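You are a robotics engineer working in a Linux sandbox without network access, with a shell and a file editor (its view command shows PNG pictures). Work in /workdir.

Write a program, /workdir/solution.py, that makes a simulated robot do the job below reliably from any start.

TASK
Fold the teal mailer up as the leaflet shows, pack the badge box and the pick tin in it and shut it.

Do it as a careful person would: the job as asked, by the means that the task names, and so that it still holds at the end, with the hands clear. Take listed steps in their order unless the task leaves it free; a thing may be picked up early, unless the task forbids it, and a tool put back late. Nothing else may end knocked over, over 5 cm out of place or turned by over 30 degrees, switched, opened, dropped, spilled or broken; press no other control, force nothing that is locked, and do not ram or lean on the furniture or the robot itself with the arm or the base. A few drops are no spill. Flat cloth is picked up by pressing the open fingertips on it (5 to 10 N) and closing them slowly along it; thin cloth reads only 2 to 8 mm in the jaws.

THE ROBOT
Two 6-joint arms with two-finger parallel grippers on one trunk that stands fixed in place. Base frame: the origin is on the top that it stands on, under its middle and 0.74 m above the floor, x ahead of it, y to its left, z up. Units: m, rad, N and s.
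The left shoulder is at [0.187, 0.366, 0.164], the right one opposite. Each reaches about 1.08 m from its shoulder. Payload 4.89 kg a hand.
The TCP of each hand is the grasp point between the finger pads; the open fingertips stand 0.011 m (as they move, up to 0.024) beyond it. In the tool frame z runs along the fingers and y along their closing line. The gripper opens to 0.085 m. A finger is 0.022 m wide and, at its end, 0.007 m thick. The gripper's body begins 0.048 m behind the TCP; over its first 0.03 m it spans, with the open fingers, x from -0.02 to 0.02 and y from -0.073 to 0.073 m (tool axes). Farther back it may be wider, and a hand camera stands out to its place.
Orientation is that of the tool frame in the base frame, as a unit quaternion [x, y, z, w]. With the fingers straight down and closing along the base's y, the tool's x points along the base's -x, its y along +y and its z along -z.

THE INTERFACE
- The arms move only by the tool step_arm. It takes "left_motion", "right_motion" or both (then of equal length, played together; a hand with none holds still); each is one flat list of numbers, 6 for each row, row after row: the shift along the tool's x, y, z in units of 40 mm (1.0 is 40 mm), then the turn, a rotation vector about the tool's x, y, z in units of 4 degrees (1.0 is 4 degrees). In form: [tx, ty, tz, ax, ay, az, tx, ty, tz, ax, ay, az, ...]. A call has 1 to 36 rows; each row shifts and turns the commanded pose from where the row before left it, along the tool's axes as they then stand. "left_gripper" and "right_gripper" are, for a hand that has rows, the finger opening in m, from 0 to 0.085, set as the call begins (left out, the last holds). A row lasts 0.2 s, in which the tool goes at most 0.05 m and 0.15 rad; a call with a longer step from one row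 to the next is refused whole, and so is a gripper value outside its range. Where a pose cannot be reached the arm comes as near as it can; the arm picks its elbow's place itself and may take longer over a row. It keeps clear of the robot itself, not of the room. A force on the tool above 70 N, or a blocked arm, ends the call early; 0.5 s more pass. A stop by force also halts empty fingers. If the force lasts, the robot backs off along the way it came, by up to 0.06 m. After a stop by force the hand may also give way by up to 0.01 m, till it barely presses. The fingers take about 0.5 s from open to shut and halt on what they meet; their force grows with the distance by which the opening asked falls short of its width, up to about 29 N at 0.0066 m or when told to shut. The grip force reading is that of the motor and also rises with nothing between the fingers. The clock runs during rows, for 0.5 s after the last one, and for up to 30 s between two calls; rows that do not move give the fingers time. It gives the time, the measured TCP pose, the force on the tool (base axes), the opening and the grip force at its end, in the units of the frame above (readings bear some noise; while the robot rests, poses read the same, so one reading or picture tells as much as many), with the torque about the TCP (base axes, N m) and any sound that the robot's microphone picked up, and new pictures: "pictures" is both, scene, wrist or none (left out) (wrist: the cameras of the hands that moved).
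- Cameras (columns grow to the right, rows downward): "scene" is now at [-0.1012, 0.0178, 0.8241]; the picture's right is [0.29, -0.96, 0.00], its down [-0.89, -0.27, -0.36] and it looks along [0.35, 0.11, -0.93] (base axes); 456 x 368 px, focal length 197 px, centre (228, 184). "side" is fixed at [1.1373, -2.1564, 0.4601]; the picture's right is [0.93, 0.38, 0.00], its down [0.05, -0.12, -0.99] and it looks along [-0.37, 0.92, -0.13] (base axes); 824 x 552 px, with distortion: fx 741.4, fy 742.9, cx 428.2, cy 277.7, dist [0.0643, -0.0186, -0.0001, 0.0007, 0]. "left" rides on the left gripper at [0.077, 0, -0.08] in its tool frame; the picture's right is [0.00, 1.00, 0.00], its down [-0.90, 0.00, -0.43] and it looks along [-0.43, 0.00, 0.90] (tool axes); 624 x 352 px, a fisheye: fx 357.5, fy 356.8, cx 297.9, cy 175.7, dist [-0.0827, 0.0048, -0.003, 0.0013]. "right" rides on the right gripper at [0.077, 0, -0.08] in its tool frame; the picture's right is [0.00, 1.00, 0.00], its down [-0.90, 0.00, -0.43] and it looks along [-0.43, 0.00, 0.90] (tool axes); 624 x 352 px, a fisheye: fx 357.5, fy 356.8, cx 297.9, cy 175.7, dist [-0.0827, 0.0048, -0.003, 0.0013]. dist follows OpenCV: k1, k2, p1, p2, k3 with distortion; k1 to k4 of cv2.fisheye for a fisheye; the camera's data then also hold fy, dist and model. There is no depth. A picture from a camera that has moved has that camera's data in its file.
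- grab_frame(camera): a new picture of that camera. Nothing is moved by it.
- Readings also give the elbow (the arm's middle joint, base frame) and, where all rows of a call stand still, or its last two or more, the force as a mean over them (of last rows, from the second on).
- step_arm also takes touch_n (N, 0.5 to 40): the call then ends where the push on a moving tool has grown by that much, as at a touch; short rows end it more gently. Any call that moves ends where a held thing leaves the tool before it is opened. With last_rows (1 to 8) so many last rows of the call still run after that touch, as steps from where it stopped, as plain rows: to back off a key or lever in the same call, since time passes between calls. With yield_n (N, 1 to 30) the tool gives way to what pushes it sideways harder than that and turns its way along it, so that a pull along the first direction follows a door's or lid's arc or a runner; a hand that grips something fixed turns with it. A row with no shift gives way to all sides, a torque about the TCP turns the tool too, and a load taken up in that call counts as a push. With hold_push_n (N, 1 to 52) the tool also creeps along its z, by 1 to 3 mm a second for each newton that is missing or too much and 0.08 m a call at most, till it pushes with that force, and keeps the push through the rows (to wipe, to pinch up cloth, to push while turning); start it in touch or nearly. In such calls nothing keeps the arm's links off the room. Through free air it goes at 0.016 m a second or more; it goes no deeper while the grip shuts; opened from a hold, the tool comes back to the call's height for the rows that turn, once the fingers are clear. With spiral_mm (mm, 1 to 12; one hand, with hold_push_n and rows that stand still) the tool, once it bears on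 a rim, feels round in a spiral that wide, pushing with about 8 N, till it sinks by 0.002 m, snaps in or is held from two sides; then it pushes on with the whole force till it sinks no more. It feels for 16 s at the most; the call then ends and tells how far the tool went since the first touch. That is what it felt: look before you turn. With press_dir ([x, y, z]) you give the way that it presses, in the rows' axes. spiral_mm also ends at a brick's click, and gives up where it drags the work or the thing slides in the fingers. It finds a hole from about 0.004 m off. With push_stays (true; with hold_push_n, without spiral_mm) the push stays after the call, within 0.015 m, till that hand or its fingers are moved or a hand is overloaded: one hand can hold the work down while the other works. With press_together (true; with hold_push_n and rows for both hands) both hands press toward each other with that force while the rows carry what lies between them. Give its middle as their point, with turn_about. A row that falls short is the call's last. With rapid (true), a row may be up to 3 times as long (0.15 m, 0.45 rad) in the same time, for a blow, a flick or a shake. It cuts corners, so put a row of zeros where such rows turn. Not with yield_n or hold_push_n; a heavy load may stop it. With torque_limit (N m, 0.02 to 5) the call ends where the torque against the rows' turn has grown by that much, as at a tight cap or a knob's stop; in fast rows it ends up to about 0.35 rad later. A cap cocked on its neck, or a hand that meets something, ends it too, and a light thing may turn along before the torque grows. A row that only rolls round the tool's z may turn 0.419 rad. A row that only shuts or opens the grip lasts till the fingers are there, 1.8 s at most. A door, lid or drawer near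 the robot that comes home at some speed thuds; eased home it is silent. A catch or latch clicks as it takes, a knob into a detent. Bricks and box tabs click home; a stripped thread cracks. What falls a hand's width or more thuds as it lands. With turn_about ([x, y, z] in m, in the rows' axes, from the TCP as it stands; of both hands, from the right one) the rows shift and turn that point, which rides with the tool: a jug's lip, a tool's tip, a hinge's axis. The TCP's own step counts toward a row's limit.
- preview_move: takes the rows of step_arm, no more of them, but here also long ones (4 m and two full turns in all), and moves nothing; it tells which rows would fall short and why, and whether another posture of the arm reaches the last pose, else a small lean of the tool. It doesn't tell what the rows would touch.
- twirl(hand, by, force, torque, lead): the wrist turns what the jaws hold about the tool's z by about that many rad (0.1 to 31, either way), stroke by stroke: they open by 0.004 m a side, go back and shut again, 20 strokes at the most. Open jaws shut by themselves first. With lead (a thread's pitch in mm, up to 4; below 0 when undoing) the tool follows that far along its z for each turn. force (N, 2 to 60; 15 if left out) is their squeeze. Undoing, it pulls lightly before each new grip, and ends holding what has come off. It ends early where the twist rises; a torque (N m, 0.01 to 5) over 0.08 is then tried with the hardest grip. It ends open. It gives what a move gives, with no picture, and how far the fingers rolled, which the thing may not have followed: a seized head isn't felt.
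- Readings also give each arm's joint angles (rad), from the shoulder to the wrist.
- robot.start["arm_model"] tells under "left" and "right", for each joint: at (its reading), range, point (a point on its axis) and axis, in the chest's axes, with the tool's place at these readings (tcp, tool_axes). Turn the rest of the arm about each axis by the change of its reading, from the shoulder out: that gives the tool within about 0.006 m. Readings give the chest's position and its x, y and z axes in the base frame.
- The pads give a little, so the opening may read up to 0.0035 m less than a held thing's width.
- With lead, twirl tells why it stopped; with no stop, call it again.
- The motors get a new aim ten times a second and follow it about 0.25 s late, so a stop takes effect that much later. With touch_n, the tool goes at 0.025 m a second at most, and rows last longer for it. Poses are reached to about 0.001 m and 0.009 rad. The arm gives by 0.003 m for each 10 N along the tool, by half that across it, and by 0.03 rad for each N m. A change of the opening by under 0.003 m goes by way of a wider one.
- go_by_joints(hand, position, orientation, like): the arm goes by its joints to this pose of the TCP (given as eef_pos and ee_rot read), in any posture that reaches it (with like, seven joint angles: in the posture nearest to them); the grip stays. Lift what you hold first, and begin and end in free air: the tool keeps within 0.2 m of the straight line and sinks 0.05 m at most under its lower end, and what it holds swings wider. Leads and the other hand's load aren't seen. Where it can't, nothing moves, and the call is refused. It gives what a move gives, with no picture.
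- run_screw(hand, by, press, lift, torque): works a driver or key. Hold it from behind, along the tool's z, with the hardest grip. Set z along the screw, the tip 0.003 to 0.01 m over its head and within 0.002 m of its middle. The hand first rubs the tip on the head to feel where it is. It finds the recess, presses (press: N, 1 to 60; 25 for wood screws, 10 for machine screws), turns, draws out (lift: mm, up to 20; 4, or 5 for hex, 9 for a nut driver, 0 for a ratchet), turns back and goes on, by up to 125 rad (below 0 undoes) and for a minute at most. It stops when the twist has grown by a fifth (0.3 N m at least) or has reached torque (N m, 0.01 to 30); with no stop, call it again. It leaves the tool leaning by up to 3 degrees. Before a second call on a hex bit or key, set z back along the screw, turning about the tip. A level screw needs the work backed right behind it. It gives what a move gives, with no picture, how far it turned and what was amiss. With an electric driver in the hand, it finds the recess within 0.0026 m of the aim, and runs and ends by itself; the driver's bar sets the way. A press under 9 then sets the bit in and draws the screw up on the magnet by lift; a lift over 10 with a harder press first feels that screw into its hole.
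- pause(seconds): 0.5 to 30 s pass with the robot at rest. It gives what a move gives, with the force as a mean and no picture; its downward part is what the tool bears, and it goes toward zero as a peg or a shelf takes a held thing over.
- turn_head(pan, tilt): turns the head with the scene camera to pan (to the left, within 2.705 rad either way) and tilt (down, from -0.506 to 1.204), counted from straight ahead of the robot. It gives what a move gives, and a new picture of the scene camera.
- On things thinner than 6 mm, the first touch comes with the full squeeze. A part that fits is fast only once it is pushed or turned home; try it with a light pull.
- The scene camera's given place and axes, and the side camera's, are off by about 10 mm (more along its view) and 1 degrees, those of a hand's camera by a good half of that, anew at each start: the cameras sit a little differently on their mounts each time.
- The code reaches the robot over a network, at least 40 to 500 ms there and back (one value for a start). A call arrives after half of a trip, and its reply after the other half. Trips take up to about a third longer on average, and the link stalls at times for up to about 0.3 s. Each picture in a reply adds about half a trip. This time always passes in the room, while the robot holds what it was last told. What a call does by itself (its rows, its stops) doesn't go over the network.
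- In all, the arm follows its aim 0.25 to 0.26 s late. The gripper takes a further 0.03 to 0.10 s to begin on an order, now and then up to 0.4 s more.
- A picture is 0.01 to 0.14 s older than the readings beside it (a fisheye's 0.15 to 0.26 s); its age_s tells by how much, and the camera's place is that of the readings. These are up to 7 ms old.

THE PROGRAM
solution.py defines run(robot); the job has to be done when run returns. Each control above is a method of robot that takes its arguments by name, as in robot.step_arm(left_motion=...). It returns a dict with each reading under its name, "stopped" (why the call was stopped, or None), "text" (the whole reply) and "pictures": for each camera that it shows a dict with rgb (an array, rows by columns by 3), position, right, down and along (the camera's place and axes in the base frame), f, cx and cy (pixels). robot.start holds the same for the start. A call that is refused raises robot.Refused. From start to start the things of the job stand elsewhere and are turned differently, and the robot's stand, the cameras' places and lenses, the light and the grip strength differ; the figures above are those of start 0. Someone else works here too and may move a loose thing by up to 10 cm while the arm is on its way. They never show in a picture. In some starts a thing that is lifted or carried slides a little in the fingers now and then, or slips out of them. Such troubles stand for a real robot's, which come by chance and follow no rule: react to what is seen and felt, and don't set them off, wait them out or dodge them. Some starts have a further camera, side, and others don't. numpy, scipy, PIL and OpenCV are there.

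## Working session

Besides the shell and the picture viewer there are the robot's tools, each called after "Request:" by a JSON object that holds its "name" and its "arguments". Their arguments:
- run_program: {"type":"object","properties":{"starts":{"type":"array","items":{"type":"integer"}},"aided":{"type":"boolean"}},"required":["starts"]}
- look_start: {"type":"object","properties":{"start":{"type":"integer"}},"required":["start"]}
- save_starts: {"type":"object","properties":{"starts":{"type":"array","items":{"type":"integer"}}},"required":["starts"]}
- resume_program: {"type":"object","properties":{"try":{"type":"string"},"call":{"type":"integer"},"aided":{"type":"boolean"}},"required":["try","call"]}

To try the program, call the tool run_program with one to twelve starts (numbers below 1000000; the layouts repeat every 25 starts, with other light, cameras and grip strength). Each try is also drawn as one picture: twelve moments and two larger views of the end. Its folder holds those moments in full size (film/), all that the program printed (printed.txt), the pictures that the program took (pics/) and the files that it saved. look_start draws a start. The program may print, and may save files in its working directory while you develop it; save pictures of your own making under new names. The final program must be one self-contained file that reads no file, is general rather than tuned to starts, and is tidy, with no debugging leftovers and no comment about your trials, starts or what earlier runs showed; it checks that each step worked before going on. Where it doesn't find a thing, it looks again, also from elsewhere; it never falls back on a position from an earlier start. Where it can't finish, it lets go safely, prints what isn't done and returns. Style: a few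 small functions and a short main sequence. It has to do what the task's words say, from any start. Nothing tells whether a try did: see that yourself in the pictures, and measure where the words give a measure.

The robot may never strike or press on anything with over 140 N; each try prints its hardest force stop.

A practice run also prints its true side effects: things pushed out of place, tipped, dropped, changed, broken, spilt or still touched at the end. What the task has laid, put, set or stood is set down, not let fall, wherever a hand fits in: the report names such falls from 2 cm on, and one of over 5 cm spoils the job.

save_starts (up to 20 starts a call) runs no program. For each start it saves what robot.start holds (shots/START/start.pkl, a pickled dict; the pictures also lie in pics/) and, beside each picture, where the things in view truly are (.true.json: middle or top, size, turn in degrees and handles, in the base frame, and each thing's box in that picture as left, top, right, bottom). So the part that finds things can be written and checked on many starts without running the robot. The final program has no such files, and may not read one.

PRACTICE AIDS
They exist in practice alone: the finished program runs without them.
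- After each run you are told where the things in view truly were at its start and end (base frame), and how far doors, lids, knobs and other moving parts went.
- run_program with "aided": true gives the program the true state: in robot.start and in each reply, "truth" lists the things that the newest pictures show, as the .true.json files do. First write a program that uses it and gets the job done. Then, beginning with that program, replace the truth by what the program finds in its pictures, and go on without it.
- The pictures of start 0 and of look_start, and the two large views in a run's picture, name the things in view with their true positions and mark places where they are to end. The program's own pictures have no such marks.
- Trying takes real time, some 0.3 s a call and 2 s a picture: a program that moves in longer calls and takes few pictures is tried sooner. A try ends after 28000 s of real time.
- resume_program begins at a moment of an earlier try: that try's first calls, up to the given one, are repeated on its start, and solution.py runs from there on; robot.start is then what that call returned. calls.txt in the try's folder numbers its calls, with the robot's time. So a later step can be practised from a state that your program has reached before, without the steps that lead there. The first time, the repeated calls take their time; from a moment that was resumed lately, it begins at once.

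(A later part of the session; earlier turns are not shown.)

```bash
cd /workdir; cat moves.py
```

```text
X, Y = np.eye(3)[:2]
WALL = ("outer", "top", "inner")
HOVER = 40


class Stroke:
    """Poses of the fingertips' middle in the mailer's frame (mm), their opening, and how to go there."""

    def __init__(self, poses, gap=0, **how):
        self.poses, self.gap, self.how = [(np.asarray(p, float), R) for p, R in poses], gap / 1000, how
        p, R = (np.array(v) for v in zip(*self.poses))
        self.tcp = p / 1000 - R[:, :, 2] * reach(self.gap), R

    def way(self, frame):
        p, R = self.tcp
        return list(zip(frame.point(p * 1000), frame.R @ R))

    def start(self, frame):
        return self.way(frame)[0], self.gap


def attitude(camera, lean=(0, 0, 0)):
    """Tool axes: fingers down with the camera toward a direction, then the wrist leaned by a vector of degrees."""
    return turned(np.cross(UP, lean), 1) @ np.column_stack([camera, np.cross(camera, UP), -UP])


def heading(u, degrees, v=UP):
    return u * np.cos(np.radians(degrees)) + v * np.sin(np.radians(degrees))


def on(panel, angles, flat):
    """Where a point of the flat blank comes to lie."""
    R, t = placed(angles)[panel]
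    return R @ flat + t


def mark(side):
    return "+" if side > 0 else "-"


class Finger:
    """The shut fingers at work on a flap: out points to its free edge, tilt leans them along its crease."""

    def __init__(self, out, camera, tilt=0):
        self.out, self.upright = out, attitude(camera, np.cross(UP, out) * tilt)
        self.half = np.abs(out @ self.upright[:, :2]) @ [11, 6.5]
        self.rise = np.abs(self.upright[2, :2]) @ [11, 6.5]

    def at(self, point, lean=0.0, gap=0.0):
        """The pose that has the leading edge of the fingertips at a point, but not below the table."""
        turn = turned(np.cross(UP, self.out), lean)
        point = np.maximum(point, [-999, -999, 2 * self.half * np.sin(np.radians(lean)) + 0.2])
        return point + turn @ ((self.half + gap / 2) * self.out + self.rise * UP), turn @ self.upright

    def behind(self, edge, slope, lean, depth=17):
        """The pose that bears on a flap from behind, given its free edge and its slope."""
        return self.at(edge - depth * heading(self.out, max(slope, 90 - lean)), lean)

    def meet(self, edge):
        """Feel for the cut edge of a flat flap and press on it."""
        pose = lambda out, z: (self.at(edge + out * self.out)[0] + z * UP, self.upright)
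        return [Stroke([pose(6, z) for z in (70, 12, 3)], step=0.03, settle=True),
                Stroke([pose(6, 0.6)], step=0.003, settle=True),
                Stroke([pose(5.5, -0.7), pose(4.5, -0.7)], step=0.003),
                Stroke([pose(-5, -0.7)], step=0.0007, touch_n=3, feel=True),
                self.pressing([self.at(edge)] * 5)]

    def pressing(self, poses):
        return Stroke(poses, hold_push_n=16, press_dir=-self.out, relative=True)

    def pry(self, edge, rise):
        """Lift a flat flap by its cut edge until it stays off the table."""
        out = self.out
        return self.meet(edge(0)) + [
            self.pressing([self.at(edge(a) + heading(out, a + 90)) for a in range(0, rise + 1, 3)]),
            Stroke([self.at(edge(rise) + 12 * heading(out, rise)), self.at(edge(0) + 12 * out + 35 * UP)], step=0.02)]

    def scoop(self, edge, lean):
        """Come down beside a lifted edge."""
        return Stroke([self.at(edge * [1, 1, 0] + d * self.out + z * UP, lean) for d, z in ((16, 40), (8, 3))],
                      step=0.02, settle=True)


def ramp(value, *corners):
    return float(np.interp(value, corners[::2], corners[1::2]))


def hold_strokes(p, R):
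    """Hold the mailer down with the shut fingertips at a point."""
    return [Stroke([(p - HOVER * R[:, 2], R), (p - 14 * R[:, 2], R), (p + 4 * UP, R)], step=0.03, settle=True),
            Stroke([(p + 4 * UP, R)] * 5, hold_push_n=42, push_stays=True, press_dir=-UP)]


def flatten(finger, pose):
    """Bear on a wall that is folded over, so that its crease takes a set."""
    return Stroke([pose] * 6, hold_push_n=12, press_dir=unit(-0.6 * finger.out - UP), push_stays=True, dwell=8)


def flap_strokes(panel, x, camera, tilt, flat):
    """Pry up the front wall or the tuck, get behind it and fold it over."""
    out, tip, peak = (-Y, -111, 140) if panel == "front" else (Y, 266, 100)
    finger = Finger(out, camera, tilt)
    edge = lambda a: on(panel, {panel: a}, [x, tip, -1.5])
    lean = lambda a: ramp(a, 25, 1, 85, 22, 130, 22, 160, 5) if panel == "front" else 1
    behind = lambda a: finger.behind(edge(a), a, lean(a), ramp(a, 12, 11, 40, 17, 80, 17, 120, 8))
    return finger.pry(edge, 48) * flat + [
        finger.scoop(edge(0), 1),
        Stroke([behind(a) for a in np.arange(12, 71, 8)], touch_n=18),
        Stroke([behind(a) for a in np.linspace(80, peak, 7)]),
        *[flatten(finger, behind(peak))] * (panel == "front"),
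        Stroke([behind(a) for a in np.linspace(peak - 15, peak / 2, 5)]
               + [finger.at(edge(peak / 2) + 15 * out + 30 * UP, lean(peak / 2))], step=0.02, settle=True)]


def back_strokes(facing, tilt, flat):
    """Pinch the raised tuck, by it lift the lid and the back wall like a page, then fold them over from behind."""
    finger = Finger(Y, facing * X, tilt)
    beside = lambda y, z: ((0, y, z + finger.rise), finger.upright)

    def grip(back, along=0):
        root = on("lid", {"back": back, "lid": ramp(back, 0, 0, 8, 10)}, [0, 213.5, 0])
        return root + UP * (3 + finger.rise + along), finger.upright

    def behind(back, y=248, away=0):
        panel = "tuck" if y > 213.5 else "lid" if y > 111.5 else "back"
        return finger.at(on(panel, {"back": back, "lid": 6, "tuck": 12}, [0, y, -1.5]) + away)

    over = [behind(a) for a in range(30, 121, 10)] + [behind(124, 210), behind(130, 160), behind(136, 106)]
    return [Stroke([beside(232, z) for z in (85, 20, 8)], 56, step=0.03, settle=True),
            Stroke([beside(232, 8), beside(221, 4.5)], 38, touch_n=20),
            Stroke([beside(221, 4.5), beside(213.5, 4.5)], 20, touch_n=20),
            Stroke([grip(0)] * 3, 0),
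            Stroke([grip(a) for a in (*range(0, 101, 5), 100, 100, 100, 85, 70, 55)], 0),
            Stroke([grip(55), grip(55), grip(55, 75)], 40, step=0.03)] * flat + [
            Stroke([behind(30, away=110 * UP + 20 * Y), behind(30, away=20 * Y)] + over, step=0.03),
            flatten(finger, over[-1]),
            Stroke(over[:2:-1] + [behind(60, away=50 * UP)], step=0.03, settle=True)]


def sweep_strokes(root, side, inward, first, peak, camera, outward, forward, widest=37, **how):
    """Sweep an ear or a wing round its upright crease with the shut fingers.

    Starting on a wider radius keeps the fingers from dragging the panel that bears the crease along.
    """
    def pose(a, height=0):
        lean = side * X * ramp(a, 45, outward, 110, outward / 3) + inward * ramp(a, 20, 0, 90, forward * 0.8, 170, forward)
        R, push = attitude(camera, lean), heading(side * X, a + 90, inward)
        half = 11 * abs(push @ R[:, 0]) + 7.5 * abs(push @ R[:, 1]) + 1.5
        return root + ramp(a, 20, widest, 90, 37) * heading(side * X, a, inward) - half * push - height * R[:, 2], R

    return [Stroke([pose(first - 38, 70), pose(first - 38)], touch_n=15),
            Stroke([pose(a) for a in np.linspace(first - 38, peak, 19)] + [pose(peak)] * 2, step=0.012, **how),
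            Stroke([pose(a) for a in np.linspace(peak, 75, 5)] + [pose(75, 70)], step=0.02)]


def square_strokes(side, facing, angles):
    """Nudge the back wall, by the top of the tuck, and the front wall upright."""
    R, F = attitude(facing * side * X), attitude(facing * side * X, -20 * Y)
    top = lambda back, z=0: (on("tuck", angles | {"back": back}, [side * 45, 246, 0]) + 8 * Y + z * UP, R)
    front = lambda y, z: ((side * 60, y, z), F)
    return [Stroke([top(58, 65), top(58), top(75), top(95), top(95), top(75), top(75, 55)], step=0.02),
            Stroke([((side * 60, -90, 250), F), front(-95, 90), front(-92, 45), front(-74, 45)], step=0.03),
            Stroke([front(-62, 45)], step=0.003),
            Stroke([front(-85, 45), front(-90, 95)], step=0.02)]


def wall_strokes(side, facing, flat):
    """Pry up a side wall, raise it, and crease its top over with the shut fingers."""
    out, creases = side * X, [name + mark(side) for name in WALL]
    finger = Finger(out, facing * out, -8 * side)
    spot = lambda x, *a: on(creases[2 * (x > 149)], dict(zip(creases, a)), [side * x, 0, -1.5])
    behind = lambda lean, *a: finger.behind(spot(206.5, *a), sum(a), lean)
    toe = lambda x, z, lean=0: finger.at(x * out + z * UP, lean)
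    return finger.pry(lambda a: spot(206.5, 0, min(15, a / 2), max(a - 15, a / 2)), 57) * flat + [
        finger.scoop(spot(206.5), 1),
        Stroke([behind(1, 0, 0, 17), behind(1, 1, 5, 26), behind(10, 5, 8, 32), behind(25, 10, 8, 32)], touch_n=18),
        Stroke([finger.at(spot(147, a), ramp(a, 40, 36, 88, 22)) for a in np.linspace(20, 88, 12)], step=0.015),
        Stroke([toe(76, 77, 20), toe(66, 79, 12), toe(64, 75, 4), toe(66, 68)], touch_n=25),
        Stroke([toe(65, 61), toe(62, 54)], step=0.002),
        Stroke([toe(59, 53)], step=0.001, dwell=4),
        Stroke([toe(60, 66), toe(95, 130, 10)], step=0.02)]


def lock_strokes(side, facing):
    """Catch the creased side wall between the fingers, squeeze its tabs over their slots and press them home."""
    out = side * X

    def fork(x, z, gap, lean=0, y=36, tilt=47):
        """The pose that has the outer fingertip at x, z."""
        finger = Finger(out, facing * Y, -side * tilt)
        return finger.at(x * out + y * Y + z * UP - (gap + 6.5) * heading(out, -lean), lean, gap)

    wide = lambda x, z, gap=85: fork(x, z, gap, 34, 10, 20)
    return [Stroke([wide(165, 120), wide(150, 28)], 85, step=0.03),
            Stroke([wide(125, 30), wide(102, 42), wide(85, 46)], 85, step=0.01),
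            *[Stroke([wide(85, 46, gap)] * 2, gap) for gap in (66, 48)],
            Stroke([fork(85, 46, 48, 15, 20, 30), fork(85, 42, 48), fork(85, 34, 48)], 48, touch_n=20),
            *[Stroke([fork(85, z, gap)] * 2, gap) for z, gap in ((29, 37), (26, 27), (24, 19), (24, 12))],
            Stroke([fork(85, 24, 10)] * 2, 7),
            Stroke([fork(85, 24, 10)] * 14, 7, hold_push_n=35, press_dir=-UP, relative=True),
            Stroke([fork(85, z, 10) for z in (22, 22, 85)], 26, step=0.02)]


def bend_strokes(angles, x, facing, peak):
    """Pinch the tuck on the upright lid and turn it forward about its crease."""
    root = on("lid", angles | {"lid": 0}, [x, 213.5, 0])
    pose = lambda a, d=22: (root + d * heading(UP, a, -Y), attitude(facing * X, -a * Y))
    return [Stroke([pose(0, 85), pose(0)], 70, step=0.03),
            Stroke([pose(0)] * 3, 0),
            Stroke([pose(a) for a in np.linspace(0, peak, 16)], 0, dwell=5),
            Stroke([pose(a) for a in np.linspace(peak, 55, 7)], 0),
            Stroke([pose(55), pose(55), pose(55, 75)], 40, step=0.03)]


def shut_strokes(angles, facing):
    """Straddle the tuck and the lid, lead the tuck in behind the front wall and press the lid down."""
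    outside = lambda lid, tuck, y: on("tuck" if y > 213.5 else "lid", angles | {"lid": lid, "tuck": tuck}, [0, y, -1.5])

    def pose(tip, gap, lean=0):
        """The pose that has the front fingertip at a point, or for a gap below zero the back one."""
        return tip + gap / 2 * heading(Y, lean), attitude(facing * X, -lean * Y)

    def fork(lid, lean, gap=34, tuck=112):
        rise = np.radians(180 - angles["back"] - lid + lean)
        depth = gap / (1 / np.tan(rise) + 1 / np.tan(np.radians(tuck) - rise))
        return pose(outside(lid, 0, 215.7 - depth / np.sin(rise)), -gap, lean)

    lid, tuck = angles["lid"], angles["tuck"]
    above = lambda z: pose(outside(lid, tuck, 245) + z * UP, 50)
    down = [pose(outside(*a, 245), 50) for a in np.linspace((lid, tuck), (8, 105), 6)]
    back = lambda lid, gap, lean=0: pose(outside(lid, 0, 185), -gap, lean)
    last = 160 - angles["back"]
    return [Stroke([above(55), above(12)] + down, 50, step=0.008),
            Stroke([fork(a, ramp(a, 36, 0, last, 32)) for a in np.linspace(9, last, 14)], 34, step=0.008, touch_n=15),
            Stroke([back(last, 34, a) for a in (25, 12, 0)], 34),
            Stroke([back(last + 4, 64), back(last + 8, 64)], 64),
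            Stroke([back(last + 30, 64)], 64, touch_n=12, feel=None, dwell=10),
            Stroke([back(last + 10, 64), (back(last, 64)[0] + 50 * UP, back(last, 64)[1])], 64, step=0.015)]


def key_poses(plan):
    """Enough TCP poses and openings of some strokes to tell whether an arm can make them."""
    p, R, gap = (np.concatenate(v) for v in zip(*((*s.tcp, [s.gap] * len(s.poses)) for s in plan)))
    keep = [0]
        if np.linalg.norm(p[i] - p[keep[-1]]) + 0.15 * np.abs(R[i] - R[keep[-1]]).max() > 0.025 or i == len(p) - 1:
            keep.append(i)
    return p[keep], R[keep], gap[keep]


class Move:
    """One piece of work: ways for one hand to do it, and spots where the other may hold the mailer down."""

    def __init__(self, plans, spots=(), angles=None, later=(), margin=0.004, rests=()):
        raised = lambda shapes: np.array([p for shape in shapes for p in surface(shape) if p[2] > 8]).reshape(-1, 3)
        self.plans, self.holds, self.rests = plans, None, [(0, 0, 0), *spots, *rests]
        self.keys = [key_poses(plan) for plan in plans]
        self.standing, self.swept = raised([angles or {}]), raised([(angles or {}) | a for a in ({}, *later)])
        if spots:
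            leans = [0 * X] + [heading(X, a, Y) * by for by in (12, 21, 33) for a in range(0, 360, 45)]
            if spots[0][2] > 3:
                leans = [X * np.sign(spots[0][0]) * a + Y * b for a in (0, 12) for b in (0, -17, -33, 17)]
            axes = [attitude(heading(X, a, Y), lean) for lean in leans for a in range(0, 360, 45)]
            holds = Stroke([(spot + UP * (abs(R[2, :2]) @ [11, 6.5]), R) for R in axes for spot in spots])
            card = self.swept[self.swept[:, 2] > spots[0][2] + 5]
            room = clear_of(hand_capsules(*holds.tcp, 0), LINK_RADII[8:], card / 1000)
            self.holds = Stroke([pose for pose, r in zip(holds.poses, room) if r > min(margin, room.max() - 0.002)])

    def cast(self, arms, frame, clutter, hands=HANDS, enough=0.02):
        """The roomiest choice for a place of the mailer: room, working hand, its strokes, the other hand's pose."""
        def postures(arm, q, gap, card):
            links = capsules(arm, q, gap)
            room = np.minimum(freedom(arm, q, links), clear_of(links[:, 2:], LINK_RADII[2:], clutter))
            room = np.minimum(room, clear_of(links[:, 3:8], LINK_RADII[3:8], frame.point(card[card[:, 2] > 70])))
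            return links, np.minimum(room, (links[..., 2].min(-1) - LINK_RADII)[:, BULKY].min(-1))

        joints = lambda arm, p, R: arm.joints(frame.point(p * 1000), frame.R @ R)
        within = lambda arm, q: ((q > arm.range[:, 0] + 0.04) & (q < arm.range[:, 1] - 0.04)).all(-1)
        best, holders = (0.0, None, None, None), {}
        for (plan, (p, R, gap)), hand in itertools.product(zip(self.plans, self.keys), hands):
            q, other = joints(arms[hand], p, R), arms[opposite(hand)]
            if best[0] >= enough or not within(arms[hand], q).all() or np.abs(np.diff(q, axis=0)).max() > np.pi:
                continue
            links, room = postures(arms[hand], q, gap, self.standing)
            if room.min() <= best[0]:
                continue
            if self.holds is None:
                free, pose = idle(other, links)
                best = max(best, (min(free, room.min()), hand, plan, pose), key=lambda choice: choice[0])
                continue
            if hand not in holders:
                q = joints(other, *self.holds.tcp)
                fit = np.flatnonzero(within(other, q))
                holders[hand] = (fit, *postures(other, q[fit], 0, self.swept)) if len(fit) else (fit,) * 3
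            fit, others, free = holders[hand]
            free = np.minimum(free, room.min())
            for pose in np.concatenate([links[i::4] for i in range(4)]):
                fit, others, free = (v[free > best[0]] for v in (fit, others, free))
                if len(fit):
                    free = np.minimum(free, berth(pose, others))
            if len(fit):
                at, axes = (v[fit] for v in self.holds.tcp)
                above = capsules(other, joints(other, at - HOVER * axes[..., 2] / 1000, axes), 0)
                free = np.nan_to_num(np.min([free, berth(links[0], above), berth(links[-1], above)], 0))
            if free.max(initial=0) > best[0]:
                best = (free.max(), hand, plan, self.holds.poses[fit[free.argmax()]])
        return best


def tuck_move(angles):
    styles = itertools.product((Y, -Y), (0, 15, -15))
    plans = [flap_strokes("tuck", 0, *style, angles["tuck"] < 10) for style in styles]
    return Move(plans, [(0, 125, 3), (0, 150, 3)], angles, [{"tuck": 100}], rests=[(0, 175, 0)])


def back_move(angles, side):
    styles = itertools.product((1, -1), (0, 15, -15))
    later = [{"back": a, "lid": 6} for a in range(60, 152, 7)]
    plans = [back_strokes(*style, angles["back"] < 28) for style in styles]
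    return Move(plans, [(side * 137, -20, 3)], angles, later, 0.013)


def front_move(angles, side):
    styles = itertools.product((Y, -Y), (0, -15 * side))
    later = [{"front": a} for a in range(73, 150, 18)]
    plans = [flap_strokes("front", side * 66, *style, angles["front"] < 10) for style in styles]
    return Move(plans, [(side * 105, 25, 3), (side * 120, 20, 3)], angles, later)


def locked(angles, side):
    """Whether a side wall is locked; its creases are then taken as exactly square."""
    return all(angles[name + mark(side)] == 90 for name in WALL)


def square(side):
    """The creases that a locked side wall holds, at their angles."""
    return {name + mark(side): 90 for name in (*WALL, "front ear", "back ear")}


def loose(angles):
    return [name for name in CREASES if not any(name in square(side) for side in (1, -1) if locked(angles, side))]


def unsure(angles, changed=()):
    """The creases whose angles have to be measured: those that have been folded and that nothing holds."""
    held = ["front"] * (locked(angles, 1) and locked(angles, -1))
    folded = [name for name in CREASES if angles[name.partition(" ear")[0]] > 15]
    return [name for name in loose(angles) if name not in held and name in (*changed, *folded, "tuck")]


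def on_wall(side, x=78):
    return [(side * x, y, 62) for y in (-5, -15)]


def ear_move(angles, wall, side):
    lean, cameras = ((42, 36), (-30, 0, 45)) if wall == "back" else ((10, 8), (-45, 0, 45, 90))
    inward, first = -np.array([*PANELS[wall][2], 0.0]), angles.get(f"{wall} ear{mark(side)}", 0)
    root = on(wall, angles, side * 79.5 * X - inward * 72)
    plans = [sweep_strokes(root, side, inward, first, 165, heading(side * X, a, -Y), *lean) for a in cameras]
    return Move(plans, [(-side * x, y, 3) for x in (25, 50) for y in (-15, 5)], angles)


def wall_move(angles, side):
    outer, top, inner = (angles[name + mark(side)] for name in WALL)
    second, creased, flat = locked(angles, -side), outer > 60 and top + inner > 70, outer + top + inner < 14
    plans = [(square_strokes(side, facing, angles) * (not second) + wall_strokes(side, facing, flat)) * (not creased)
             + lock_strokes(side, 1) for facing in (1, -1)]
    spots = on_wall(-side) if second else [(-side * x, y, 3) for x in (25, 35, 45) for y in (-5, 5)]
    return Move(plans, spots, angles, [{"back": 97, "front": 97}], 0.004 * second)


def wing_move(angles, side):
    root, first = on("lid", angles, [side * 72.4, 170, 0]), angles.get("wing" + mark(side), 0)
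    cameras = [heading(side * X, a, -Y) for a in (-30, 0, 45)]
    plans = [sweep_strokes(root, side, -Y, first, 176, camera, 12, 30, 49, dwell=8, touch_n=7) for camera in cameras]
    return Move(plans, on_wall(-side), angles)


def press_move(angles):
    """Press a lid down whose tuck is already in the box."""
    top = lambda z, camera: ((0, -25, z), attitude(camera))
    return Move([[Stroke([top(150, camera), top(105, camera)], step=0.03),
                  Stroke([top(50, camera)], touch_n=12, feel=None, dwell=10),
                  Stroke([top(120, camera)], step=0.015)] for camera in (X, -X, Y, -Y)])


def reopen_move(angles, side):
    """Push a lid that has sprung back half way upright again, by the edge of its tuck."""
    def strokes(finger):
        at = lambda lid, away=0: finger.at(on("tuck", angles | {"lid": lid}, [0, 266, 0]) - 14 * UP + away)
        return [Stroke([at(angles["lid"], 60 * UP - 18 * Y), at(angles["lid"], -18 * Y)], touch_n=8),
                Stroke([at(a) for a in np.linspace(angles["lid"], -12, 12)], step=0.012, touch_n=8, dwell=5),
                Stroke([at(15, -10 * Y), at(15, 60 * UP - 10 * Y)], step=0.015)]

    return Move([strokes(Finger(-Y, camera)) for camera in (-side * X, -Y)], on_wall(side, 86), angles, [{"lid": -12}])


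def bend_move(angles, side):
    plans = [bend_strokes(angles, -side * 20, -side, peak) for peak in (100, 85, 70)]
    return Move(plans, on_wall(side), angles)


def shut_move(angles, side):
    return Move([shut_strokes(angles, -side)], on_wall(side, 86), angles, [{"lid": a, "tuck": 105} for a in range(10, 91, 10)])


def grip_height(tilt):
    return max(9, 3 + 11 * abs(np.sin(np.radians(tilt))))


def pick_move(width, tilt, along=X):
    """Grip an item by the two faces that run along a direction of its frame, the wrist leaning that way by tilt."""
    def strokes(camera):
        grip, low, wide = lambda z: (z * UP, attitude(camera, tilt * camera)), grip_height(tilt), min(width + 22, 85)
        return [Stroke([grip(105)], wide),
                Stroke([grip(35)], wide, step=0.03, settle=True),
                Stroke([grip(low)], wide, touch_n=10),
                Stroke([grip(low)] * 2, width + 8),
                Stroke([grip(low)] * 2, width - 8),
                Stroke([grip(20), grip(90)], width - 8, step=0.02, carry=True)]

    return Move([strokes(along), strokes(-along)])


def place_move(angles, width, tilt, floor):
    """Lower the item in the hand onto what lies at the height of floor: in the box, or at a frame's origin."""
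    def strokes(camera):
        pose = lambda z: (-ramp(z, 80, 7, 130, 25) * Y * (floor > 0) + z * UP, attitude(camera, tilt * camera))
        down = max(floor + grip_height(tilt), 19 * (floor > 0))
        return [Stroke([pose(130), pose(80)], width - 8, step=0.03, settle=True, carry=True),
                Stroke([pose(down + 15), pose(down - 1)], width - 8, touch_n=5, feel=None),
                Stroke([pose(down)] * 2, width + 5),
                Stroke([pose(down + 17), pose(130)], width + 5, step=0.02)]

    return Move([strokes(X), strokes(-X)], (), angles)


def carried(frame, path, pose):
    """A pose that rides with the mailer along a path, in the frame that the mailer has now."""
    return [(frame.local(place.point(pose[0])), frame.R.T @ place.R @ pose[1]) for place in path]


def slide_move(frame, path):
    """Pinch the flat blank between two of its slots and slide it along a path."""
    plans = []
    for side, lean, facing in itertools.product((1, -1), repeat=3):
        R = attitude(facing * X, 30 * lean * X)
        grip = lambda z: (np.array([side * 76.8 + 0.9 * lean, 0, z]) - 11 * lean * facing * R[:, 0], R)
        way = carried(frame, path, grip(1))
        plans.append([Stroke([grip(60), grip(14), grip(6)], 48, step=0.03, settle=True),
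                      Stroke([grip(1)], 48, step=0.003),
                      Stroke([grip(1)] * 3, 28),
                      Stroke(way, 28, step=0.02, turn=0.09, carry=True),
                      Stroke(way[-1:] * 2 + carried(frame, path[-1:], grip(60)), 42, step=0.03)])
    return Move(plans)


def shift_move(frame, path, angles):
    """Pinch a finished side wall, or else the front wall, and slide the box along a path."""
    spots = [(np.array([side * 79.7, -15, 42]), Y) for side in (1, -1) if locked(angles, side)]
    spots = spots or [(on("front", angles, [side * 28, -95, 0]), X) for side in (1, -1)]
    plans = []
    for (spot, along), facing in itertools.product(spots, (1, -1)):
        grip = lambda z: (spot + z * UP, attitude(facing * along))
        way = carried(frame, path, grip(0))
        plans.append([Stroke([grip(70), grip(0)], 36, step=0.03),
                      Stroke([grip(0)] * 3, 0),
                      Stroke(way, 0, step=0.02, turn=0.09, carry=True),
                      Stroke(way[-1:] * 2 + carried(frame, path[-1:], grip(70)), 30, step=0.03)])
    return Move(plans)


def between(a, b, turn):
    """Places on the way from one place of the mailer to another, turning by so many degrees."""
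    return [Frame(*(a.origin + t * (b.origin - a.origin))[:2], a.yaw + t * turn) for t in np.linspace(0, 1, 17)]
```

```bash
cd /workdir; cat plan.py rig.py kin.py
```

```text
def recipes():
    """For each step, the moves that can do it and the angles that it should leave the creases at."""
    either = lambda move: [partial(move, side=side) for side in (1, -1)]
    book = {"tuck": ([tuck_move], {"tuck": 42}),
            "back": (either(back_move), {"back": 87, "lid": 1, "tuck": 12, "back ear+": -11, "back ear-": -11}),
            "front": (either(front_move), {"front": 87, "front ear+": -11, "front ear-": -11}),
            "pack": ([partial(place_move, width=50, tilt=0, floor=3)], {}),
            "bend": (either(bend_move), {"tuck": 60}),
            "shut": (either(shut_move), {"lid": 92, "tuck": 87}),
            "reopen": (either(reopen_move), {"lid": 16}),
            "press": ([press_move], {"lid": 92, "tuck": 87})}
    for side in (1, -1):
        for wall in ("front", "back"):
            ear = f"{wall} ear{mark(side)}"
            book[ear] = [partial(ear_move, wall=wall, side=side)], {ear: 86}
        book["wall" + mark(side)] = [partial(wall_move, side=side)], square(side) | {"front": 85, "back": 85}
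        book["wing" + mark(side)] = [partial(wing_move, side=side)], {"wing" + mark(side): 97}
    return book


RECIPES = recipes()
FOOTING = [(x, y, 0) for x in (-75, 75) for y in (-45, 45)]
TILTS = (0, 20, -20, 35, -35, 50, -50)


def pending(angles, unpacked):
    """The steps that may come next, in the leaflet's order."""
    over = angles["back"] + angles["lid"]
    under = lambda least, *names: [name for name in names if angles[name] < least]
    ears = [f"{wall} ear{m}" for wall in ("back", "front") for m in "+-" if angles["outer" + m] < 40]
    return (under(28, "back") and under(25, "tuck") or under(58, "back") or under(58, "front") or under(74, *ears)
            or ["wall" + mark(side) for side in (1, -1) if not locked(angles, side)]
            or ["pack"] * bool(unpacked)
            or over < 155 and (["reopen"] * (angles["lid"] > 20) or under(88, "wing+", "wing-")
                               or ["bend"] * (angles["tuck"] < 42) or ["shut"])
            or ["press"] * (over < 176))


class Planner:
    """Finds where the mailer has to lie for the next steps, and how to get it there."""

    def __init__(self, arms, table, items, frame, angles):
        self.arms, self.table, self.items, self.frame, self.angles = arms, table, items, frame, angles
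        self.clutter, self.points, self.moves = table.clutter(items), surface(angles), {}
        taken = np.any([np.linalg.norm((GRID - arm.base)[..., :2], axis=-1) < 0.075 for arm in arms.values()], 0)
        taken[cells(self.clutter)] = True
        self.space = ndimage.distance_transform_edt(~taken) * CELL
        self.flat = angles["back"] < 28
        raised = surface(angles | {"back": 80} if self.flat else angles)
        self.high = raised[raised[:, 2] > 90]

    def support(self, frame, points):
        """How safely some points of the mailer lie within the table's rim."""
        return self.table.inset[cells(frame.point(points))].min() - 0.012

    def leeway(self, frame, lift=0.0):
        """Room around the mailer at a place; flat card passes under the head post unless it is to be lifted."""
        points = np.maximum(frame.point(self.points), [-9, -9, lift])
        post = clear_of(POST, POST_RADII, points[points[:, 2] > 0.008])
        high = frame.point(self.high[:None if lift or not self.flat else 0])
        swing = [np.linalg.norm(high - arm.base, axis=1).min(initial=1) - arm.offset - 0.075 for arm in self.arms.values()]
        return min(self.space[cells(points)].min() - 0.015, post + 0.005, self.support(frame, FOOTING) - 0.005, *swing)

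    def prospects(self, frame, need):
        """The steps that could follow one another with the mailer at a place, each with its move and room."""
        angles, done, tried = self.angles, {}, set()
        while self.leeway(frame, 0.06) >= need - 0.008:
            steps = [step for step in pending(angles, self.items and "pack" not in done) if step not in tried]
            if not steps or steps == ["pack"] and not any(self.picks(min(self.items), frame, need)):
                break
            makers, gives = RECIPES[steps[0]]
            key = steps[0], frozenset(done)
            self.moves[key] = self.moves.get(key) or [make(angles) for make in makers]
            tried.add(steps[0])
            for move in self.moves[key]:
                room = self.support(frame, move.rests)
                room = min(room, move.cast(self.arms, frame, self.clutter)[0]) if room > need else 0
                if room > need:
                    angles, done[steps[0]] = angles | gives, (move, room)
                    tried = {step for step in tried if not step.startswith("wall")}
                    break
        return {step: done[step] for step in done if step == "tuck" or angles["front"] >= 58 or not self.flat}

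    def trip(self, goal):
        """A move that takes the mailer to a place, or None."""
        turn, least = (goal.yaw - self.frame.yaw + 180) % 360 - 180, min(0, self.leeway(self.frame) - 0.002)
        for path in (between(self.frame, goal, by) for by in (turn, turn - 360 * np.sign(turn))):
            if min(self.leeway(place) for place in path) >= least:
                move = slide_move(self.frame, path) if self.flat else shift_move(self.frame, path, self.angles)
                if move.cast(self.arms, self.frame, self.clutter)[0] > 0.003:
                    return move
        return None

    def relocation(self, random):
        """A move that takes the mailer to where the work can go on furthest, and that place."""
        here, worth = np.r_[self.frame.origin[:2], self.frame.yaw], {}

        def weigh(place):
            steps, way = self.prospects(Frame(*place), 0.005), (place - here) / [0.1, 0.1, 60]
            if steps and np.linalg.norm(way) > 0.2:
                rooms = [min(room, 0.02) for _, room in steps.values()] + [min(self.leeway(Frame(*place), 0.06), 0.02)]
                worth[tuple(place)] = len(steps) + 15 * sum(rooms) - 0.3 * np.linalg.norm(way)

        for spread in (0.6, 1, 1.5, 2):
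            places = here + random.uniform(-1, 1, (6000, 3)) * np.minimum(spread * np.array([0.14, 0.14, 120]), 180)
            for place in itertools.islice((p for p in places if self.leeway(Frame(*p), 0.06) > 0), 160):
                weigh(place)
            for size in np.repeat([1, 0.6, 0.3], 20) if worth else []:
                best = sorted(worth, key=worth.get)[-3:]
                weigh(best[random.integers(len(best))] + size * random.normal(0, [0.025, 0.025, 10]))
            for place in sorted(worth, key=worth.get, reverse=True)[:60]:
                move = self.trip(Frame(*place))
                if move:
                    return move, Frame(*place)
                del worth[place]
        raise Stuck("there is no place for the mailer where the arms can work on it")

    def beside(self, name, frame):
        """Points on everything but one item, with the mailer at a place."""
        others = {other: place for other, place in self.items.items() if other != name}
        return np.vstack([self.table.clutter(others), frame.point(self.points)])

    def picks(self, name, frame, need):
        """The hands and grips that can pick an item up with the mailer at a place."""
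        (length, width, _), things = ITEMS[name], self.beside(name, frame)
        for (span, along), tilt, hand in itertools.product([(width, X)] + [(length, Y)] * (length < 78), TILTS, HANDS):
            key = span, tilt
            self.moves[key] = self.moves.get(key) or pick_move(span, tilt, along)
            if self.moves[key].cast(self.arms, self.items[name], things, [hand])[0] > need:
                yield hand, span, tilt, along

    def transfer(self, name, floor, random):
        """A hand and its moves to take an item into the box, or first to a spot from which that can be done."""
        place, width, things = self.items[name], ITEMS[name][1], self.beside(name, self.frame)
        room = lambda move, frame, hand: move.cast(self.arms, frame, things, [hand])[0]
        upright, into = pick_move(width, 0), place_move(self.angles, width, 0, floor)
        packers = [hand for hand in HANDS if into.cast(self.arms, self.frame, self.clutter, [hand])[0] > 0]
        for hand in packers:
            if room(upright, place, hand) > 0.003:
                return hand, upright, into, self.frame
        spots = GRID[(self.space > 0.08) & (self.table.inset > 0.08)]
        spots = [Frame(*p[:2], random.uniform(0, 180)) for p in random.choice(spots, 400)]
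        spots = [spot for spot in spots if np.linalg.norm(things - spot.origin, axis=1).min() > 0.09]
        spots.sort(key=lambda spot: np.linalg.norm(spot.origin - place.origin))
        for need in (0.012, 0.005, 0):
            for hand, span, tilt, along in self.picks(name, self.frame, need):
                put = place_move({}, span, tilt, 0)
                for spot in spots:
                    laid = Frame(*spot.origin[:2], spot.yaw + 90 * along[1])
                    if room(put, spot, hand) > 0.01 and any(room(upright, laid, packer) > 0.015 for packer in packers):
                        return hand, self.moves[span, tilt], put, spot
        raise Stuck(f"no hand can bring the {name} to the box")
HANDS = ("left", "right")
LINK_RADII = np.array([70, 65, 58, 63, 48, 51, 51, 45, 40, 20, 12, 12, 25]) / 1000
BERTHS = LINK_RADII + np.array([18, 32, 22, 12, 13, 11, 6, 0, 2, 0, 0, 0, -3]) / 1000
BULKY = [4, 5, 6, 7, 8, 12]
POST = np.array([[[0, 0, 0], [0, 0, 0.22]], [[0, 0, 0.22], [-0.1, 0, 0.8]],
                 [[0, 0, 0.08], [0.05, 0, 0.08]], [[-0.1, 0, 0.78], [-0.1, 0, 0.84]]], float)
POST_RADII = np.array([0.045, 0.032, 0.032, 0.11])
JOINT_PACE = np.array([3.0, 3.0, 2.5, 1.5, 1.2, 1.0])
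JOINT_SPREAD = np.array([0.4, 0.25, 0.3, 0.4, 0.2, 0.6])
GIVE, OPEN = 0.0003, 0.085
WAITING_PANS = np.radians([-70, -140, -25, 5])


class Stuck(Exception):
    """A step cannot be carried out as planned."""


def opposite(hand):
    return HANDS[hand == "left"]


def reach(gap):
    """How far the fingertips stand beyond the TCP at an opening."""
    return np.sqrt(0.0575 ** 2 - (gap / 2 - 0.0055) ** 2) - 0.033


def hand_capsules(p, R, gap):
    """End points of the capsules that enclose the gripper's body, knuckles, fingers and camera."""
    shut = np.array([[(0, 0, -160), (0, 0, -90)], [(0, -43, -68), (0, 43, -68)], [(0, -2, 5), (0, -43, -60)],
                     [(0, 2, 5), (0, 43, -60)], [(30, 0, -120), (80, 0, -95)]]) / 1000
    spread = np.multiply.outer([[0, 0], [-0.14, 0.14], [-0.5, -0.14], [0.5, 0.14], [0, 0]], (0, 1, 0))
    return p[..., None, None, :] + np.einsum("...ij,...cej->...cei", R, shut + np.multiply.outer(gap, spread))


def capsules(arm, q, gap):
    """End points of the capsules that enclose an arm, from its column to its hand camera."""
    P, R = arm.chain(q)
    hand = hand_capsules(P[..., 7, :], R, gap)
    line = np.concatenate([P[..., :1, :] * [1, 1, 0], P[..., :7, :], hand[..., 0, :1, :]], -2)
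    return np.concatenate([np.stack([line[..., :-1, :], line[..., 1:, :]], -2), hand], -3)


def clear_of(links, radii, points):
    """Least distance between a set of capsules and a cloud of points."""
    ends = np.nan_to_num(links).reshape(-1, 3)
    points = points[((points > ends.min(0) - 0.11) & (points < ends.max(0) + 0.11)).all(1)]
    if not len(points):
        return np.ones(links.shape[:-3])
    a, d = links[..., 0, :], links[..., 1, :] - links[..., 0, :]
    along, dd = d @ points.T - dot(d, a)[..., None], dot(d, d)[..., None]
    t = np.clip(along / dd, 0, 1)
    square = dot(points, points) - 2 * a @ points.T + dot(a, a)[..., None] - 2 * t * along + t * t * dd
    return (np.sqrt(np.abs(square.min(-1))) - radii).min(-1)


def apart(a, radii_a, b, radii_b):
    """Least distance between two sets of capsules."""
    p, q = a[..., :, None, 0, :], b[..., None, :, 0, :]
    d, e, r = a[..., :, None, 1, :] - p, b[..., None, :, 1, :] - q, p - q
    dd, ee, de, dr, er = dot(d, d), dot(e, e) + 1e-12, dot(d, e), dot(d, r), dot(e, r)
    s = np.clip((de * er - ee * dr) / (dd * ee - de * de + 1e-12), 0, 1)
    t = np.clip((de * s + er) / ee, 0, 1)
    s = np.clip((de * t - dr) / dd, 0, 1)
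    between = np.linalg.norm(r + s[..., None] * d - t[..., None] * e, axis=-1)
    return (between - radii_a[:, None] - radii_b).min((-2, -1))


def berth(a, b):
    """Room between two arms beyond what the robot itself keeps."""
    return apart(a[..., 2:, :, :], BERTHS[2:], b, BERTHS)


def waiting(arm):
    """Postures in which an arm is drawn up out of the way."""
    pans = np.clip(WAITING_PANS, arm.range[0, 0] + 0.1, arm.range[0, 1] - 0.1)
    return np.array([[pan, *np.radians([-12, 75, 63, 90, 0])] for pan in dict.fromkeys(pans)])


def posed(arm, q):
    points, R = arm.chain(q)
    return points[-1], R


def idle(arm, links):
    """The first waiting pose that leaves another arm's postures enough room, and that room."""
    q = waiting(arm)
    room = berth(links[None], capsules(arm, q, OPEN)[:, None]).min(1)
    best = np.minimum(room, 0.04).argmax()
    return room[best], posed(arm, q[best])


def freedom(arm, q, links):
    """Room left to the joint limits, the head post and the arm's own lower links, in metres."""
    limits = (np.minimum(q - arm.range[:, 0], arm.range[:, 1] - q).min(-1) - 0.04) * 0.2
    bent = (np.sin(q[..., 4]) - 0.3) * 0.2
    post = apart(links[..., 2:, :, :], LINK_RADII[2:], POST, POST_RADII)
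    own = apart(links[..., 6:, :, :], BERTHS[6:], links[..., :3, :, :], BERTHS[:3])
    return np.nan_to_num(np.min([limits, bent, post, own], 0), nan=-1.0)


class Rig:
    """Both arms: keeps the commanded poses, plans free moves and sends rows."""

    def __init__(self, robot):
        self.robot, self.last = robot, robot.start
        model, chest = robot.start["arm_model"], np.array(robot.start["chest position"])
        self.arms = {h: Arm(model[h], chest) for h in HANDS}
        self.gap = {h: min(max(robot.start[h + "_finger_gap"], 0.0), OPEN) for h in HANDS}
        self.aim = {h: self.pose(h) for h in HANDS}
        self.things, self.laden, self.clicks = np.zeros((0, 3)), None, 0
        self.random = np.random.default_rng(0)

    def pose(self, hand):
        return np.array(self.last[hand + "_eef_pos"]), Rotation.from_quat(self.last[hand + "_ee_rot"]).as_matrix()

    def force(self, hand):
        return np.array(self.last[hand + "_force"])

    def links(self, hand):
        arm = self.arms[hand]
        return capsules(arm, arm.joints(*self.aim[hand]), self.gap[hand])

    def drawn_up(self, hand):
        return capsules(self.arms[hand], waiting(self.arms[hand])[0], OPEN)

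    def pause(self, seconds):
        self.last = self.robot.pause(seconds=seconds)

    def fence(self, points):
        """Limit the arms' pan so that their shoulders do not swing into tall things."""
        for hand, arm in self.arms.items():
            q = np.tile(arm.joints(*self.aim[hand]), (701, 1))
            q[:, 0] += np.arange(-350, 351) * 0.015
            room = clear_of(capsules(arm, q, 0)[:, 1:2], LINK_RADII[1:2], points)
            free, _ = ndimage.label((room >= min(0.002, room[350] - 0.002)) & (abs(q[:, 0]) < arm.widest_pan))
            arm.range[0] = np.clip(q[free == free[350], 0][[0, -1]] + [-0.08, 0.08], -arm.widest_pan, arm.widest_pan)

    def rows(self, hand, way, step, turn):
        p, R = self.aim[hand]
        rows = []
        for q, Q in way:
            twist = Rotation.from_matrix(R.T @ Q).as_rotvec()
            n = max(1, int(np.ceil(max(np.linalg.norm(q - p) / step, np.linalg.norm(twist) / turn))))
            shift, spin = (q - p) / n, Rotation.from_rotvec(twist / n).as_matrix()
            for _ in range(n):
                row = np.r_[R.T @ shift / 0.04, twist / n / np.radians(4)]
                p, R = p + shift, R @ spin
                rows.append((row, (p, R)))
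        return rows

    def follow(self, hand, way, gap=None, step=0.045, turn=0.14, **options):
        """Lead the TCP through poses. Returns why it was stopped, or None."""
        if gap is not None:
            self.gap[hand] = float(gap)
        rows = self.rows(hand, way, step, turn)
        for i in range(0, len(rows), 36):
            part = rows[i:i + 36]
            motion = {hand + "_motion": [float(v) for row, _ in part for v in row], hand + "_gripper": self.gap[hand]}
            self.last = self.robot.step_arm(**motion, **options)
            self.clicks += self.last["text"].partition("heard:")[2].partition("\n")[0].count("click")
            self.aim[hand] = part[-1][1]
            missed = np.linalg.norm(self.pose(hand)[0] - GIVE * self.force(hand) - self.aim[hand][0]) > 0.02
            if "hold_push_n" in options:
                p, R = self.pose(hand)
                self.aim[hand], missed = (p - GIVE * self.force(hand), R), False
            if self.last["stopped"] or missed:
                self.aim[hand] = self.pose(hand)
                return self.last["stopped"] or "fell short"
        return None

    def wait(self, hand, rows=2, gap=None, **options):
        return self.follow(hand, [self.aim[hand]] * rows, gap, **options)

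    def settle(self, hand, within=0.0008):
        """In free air, take out the difference between the commanded and the measured pose."""
        goal = self.aim[hand]
        for _ in range(2):
            p, R = self.pose(hand)
            if np.linalg.norm(p - goal[0]) < within and np.abs(R - goal[1]).max() < 0.012:
                return
            self.aim[hand] = p, R
            self.follow(hand, [goal])

    def room(self, hand, q, gap, others):
        """Room around the arm, in metres, for each posture in q."""
        arm = self.arms[hand]
        links = capsules(arm, q, gap)
        room = np.minimum(freedom(arm, q, links), berth(links, others))
        room = np.minimum(room, (links[:, 4:, :, 2].min(-1) - LINK_RADII[4:]).min(-1))
        room = np.minimum(room, clear_of(links[:, 2:], LINK_RADII[2:] + 0.005, self.things))
        if hand == self.laden:
            tips = links[:, 10:12, 0]
            room = np.minimum(room, clear_of((0.6 * tips + 0.4 * tips[:, ::-1])[:, None], 0.045, self.things))
        return np.nan_to_num(room, nan=-1.0)

    def route(self, hand, poses, gap, others, margin=0.02):
        """Postures of a clear way between two poses, found by growing a tree of ways from each; or None."""
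        arm = self.arms[hand]
        ends = np.array([arm.joints(*pose) for pose in poses])
        tight = self.room(hand, ends, gap, others)
        if not np.isfinite(ends).all() or tight[1] < -0.012:
            return None
        length = lambda a, b: np.linalg.norm((b - a) * JOINT_PACE, axis=-1)
        line = lambda a, b: np.linspace(a, b, int(length(a, b) / 0.07) + 2)[1:]

        def clear(a, b):
            q = line(a, b)
            need = np.minimum(margin, (tight + 0.02 * length(q[:, None], ends)).min(1) - 0.003)
            return all((self.room(hand, q[i::6], gap, others) >= need[i::6]).all() for i in range(min(6, len(q))))

        trees, lifts = [[[q]] for q in ends], (0, 0.05, 0.11, 0.2)
        for i in range(500):
            side, (p, R) = i % 2, poses[i % 2]
            if i < 2 * len(lifts):
                way, q = trees[side][0], arm.joints(p + UP * lifts[i // 2], R)
            else:
                way = trees[side][self.random.integers(len(trees[side]))]
                pull = (ends[1 - side] - way[-1]) * self.random.uniform(0, 0.5)
                q = way[-1] + self.random.uniform(0.1, 1) * (pull + self.random.normal(0, 1, 6) * JOINT_SPREAD)
            if not np.isfinite(q).all() or not clear(way[-1], q):
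                continue
            trees[side].append(way + [q])
            rest = min(trees[1 - side], key=lambda other: length(other[-1], q))
            if clear(q, rest[-1]):
                corners, out = (way + [q] + rest[::-1])[::1 - 2 * side], []
                while len(corners) > 1:
                    skip = next((k for k in range(len(corners) - 1, 1, -1) if clear(corners[0], corners[k])), 1)
                    out.append(line(corners[0], corners[skip]))
                    corners = corners[skip:]
                return np.vstack(out)
        return None

    def sequence(self, stops, at, seen, margin):
        """Moves of one arm at a time that bring both to their last stop, by way of the others if need be."""
        if all(at[hand] == len(stops[hand]) - 1 for hand in HANDS):
            return []
        for back, (hand, other) in itertools.product(range(1, 5), (HANDS, HANDS[::-1])):
            then = at | {hand: len(stops[hand]) - back}
            if then[hand] <= at[hand] or then in seen:
                continue
            (start, gap), (goal, new_gap) = stops[hand][at[hand]], stops[hand][then[hand]]
            pose, other_gap = stops[other][at[other]]
            others = capsules(self.arms[other], self.arms[other].joints(*pose), other_gap)
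            q = self.route(hand, (start, goal), min(gap, new_gap), others, margin)
            if q is not None:
                seen.append(then)
                rest = self.sequence(stops, then, seen, margin)
                if rest is not None:
                    return [(hand, q, goal, new_gap)] + rest
        return None

    def travel(self, hand, postures, goal, gap):
        P, R = self.arms[hand].chain(postures)
        way, (p, Q) = [], self.aim[hand]
        for i in range(len(P) - 1):
            if np.linalg.norm(P[i + 1, -1] - p) > 0.045 or np.trace(Q.T @ R[i + 1]) < 1 + 2 * np.cos(0.14):
                p, Q = P[i, -1], R[i]
                way.append((p, Q))
        why = self.follow(hand, way + [goal], min(gap, self.gap[hand]))
        return why or gap > self.gap[hand] and self.wait(hand, 1, gap)

    def arrange(self, goals):
        """Bring the hands through free air to their goals, each a pose and an opening; one with none waits aside."""
        for hand, other in (HANDS, HANDS[::-1]):
            if hand not in goals:
                arm, (pose, gap) = self.arms[other], goals[other]
                goals = goals | {hand: (idle(self.arms[hand], capsules(arm, arm.joints(*pose)[None], gap))[1], self.gap[hand])}
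        for margin in (0.02, 0.008, 0.002):
            stops = {}
            for hand, arm in self.arms.items():
                now, goal = (self.aim[hand], self.gap[hand]), goals[hand]
                there = np.allclose(np.vstack(now[0]), np.vstack(goal[0])) and now[1] == goal[1]
                aside = [(posed(arm, q), now[1]) for q in waiting(arm)[::-1] if q[0] > -2]
                stops[hand] = [now] if there else [now, *aside, goal]
            moves = self.sequence(stops, dict.fromkeys(HANDS, 0), [], margin)
            if moves is not None and not any(self.travel(*move) for move in moves):
                return
            if self.last["stopped"] and self.laden:
                break
        raise Stuck("the arms did not get to their places")
import numpy as np
from scipy.spatial.transform import Rotation
UP = np.array([0.0, 0.0, 1.0])
def unit(v):
    v = np.asarray(v, float)
    return v / np.linalg.norm(v, axis=-1, keepdims=True)
def dot(a, b):
    return (a * b).sum(-1)
class Arm:
    def __init__(self, model, chest):
        p = np.array(model["point"]) + chest
        axis = np.array(model["axis"])
        self.base = p[0]
        self.flip = np.array([1.0, axis[0][2], 1.0])
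        across = unit(axis[1]) * self.flip[1]
        flat = lambda v: np.linalg.norm(v - across * (v @ across))
        self.upper, self.fore = flat(p[3] - p[1]), flat(p[4] - p[3])
        self.offset = (p[5] - p[0]) @ across
        self.link = (p[6] - p[5]) @ unit(axis[5]) * -self.flip[1]
        self.tool = (model["tcp"] + chest - p[5]) @ np.array(model["tool_axes"])[2]
        self.range = np.array(model["range"])[[0, 1, 3, 4, 5, 6]]
        self.widest_pan = np.abs(self.range[0]).min()
    def joints(self, p, R):
        x, z = R[..., 0] * self.flip, R[..., 2] * self.flip
        w = (p - self.base) * self.flip - self.tool * z
        with np.errstate(invalid="ignore"):
            pan = np.arctan2(w[..., 1], w[..., 0]) - np.arcsin(self.offset / np.hypot(w[..., 0], w[..., 1]))
            f = np.stack([np.cos(pan), np.sin(pan), 0 * pan], -1)
            n = np.cross(UP, f)
            u = unit(np.cross(z, n))
            a, b = dot(w - self.link * u, f), (w - self.link * u)[..., 2]
            elbow = np.arccos((a * a + b * b - self.upper ** 2 - self.fore ** 2) / (2 * self.upper * self.fore))
        lift = np.arctan2(a, b) - np.arctan2(self.fore * np.sin(elbow), self.upper + self.fore * np.cos(elbow))
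        pitch = np.arctan2(-u[..., 2], dot(u, f))
        roll = np.arctan2(-dot(x, np.cross(z, u)), -dot(x, u))
        return np.stack([pan, lift, elbow, lift + elbow - pitch, np.arccos(dot(z, n)), roll], -1)
    def chain(self, q):
        c = lambda a: np.cos(a)[..., None]
        s = lambda a: np.sin(a)[..., None]
        pan, lift, elbow, wrist, swing, roll = np.moveaxis(q, -1, 0)
        f = np.stack([np.cos(pan), np.sin(pan), 0 * pan], -1)
        n = np.cross(UP, f)
        pitch = lift + elbow - wrist
        u = f * c(pitch) - UP * s(pitch)
        z = -(f * s(pitch) + UP * c(pitch)) * s(swing) + n * c(swing)
        x = -u * c(roll) - np.cross(z, u) * s(roll)
        e = self.upper * (f * s(lift) + UP * c(lift))
        w1 = e + self.fore * (f * s(lift + elbow) + UP * c(lift + elbow))
        w2 = w1 + self.offset * n
        w3 = w2 + self.link * u
        pts = np.stack([0 * n, self.offset * n, e + self.offset * n, e, w1, w2, w3, w3 + self.tool * z], -2)
        x, z = x * self.flip, z * self.flip
        return self.base + pts * self.flip, np.stack([x, np.cross(z, x), z], -1)
```

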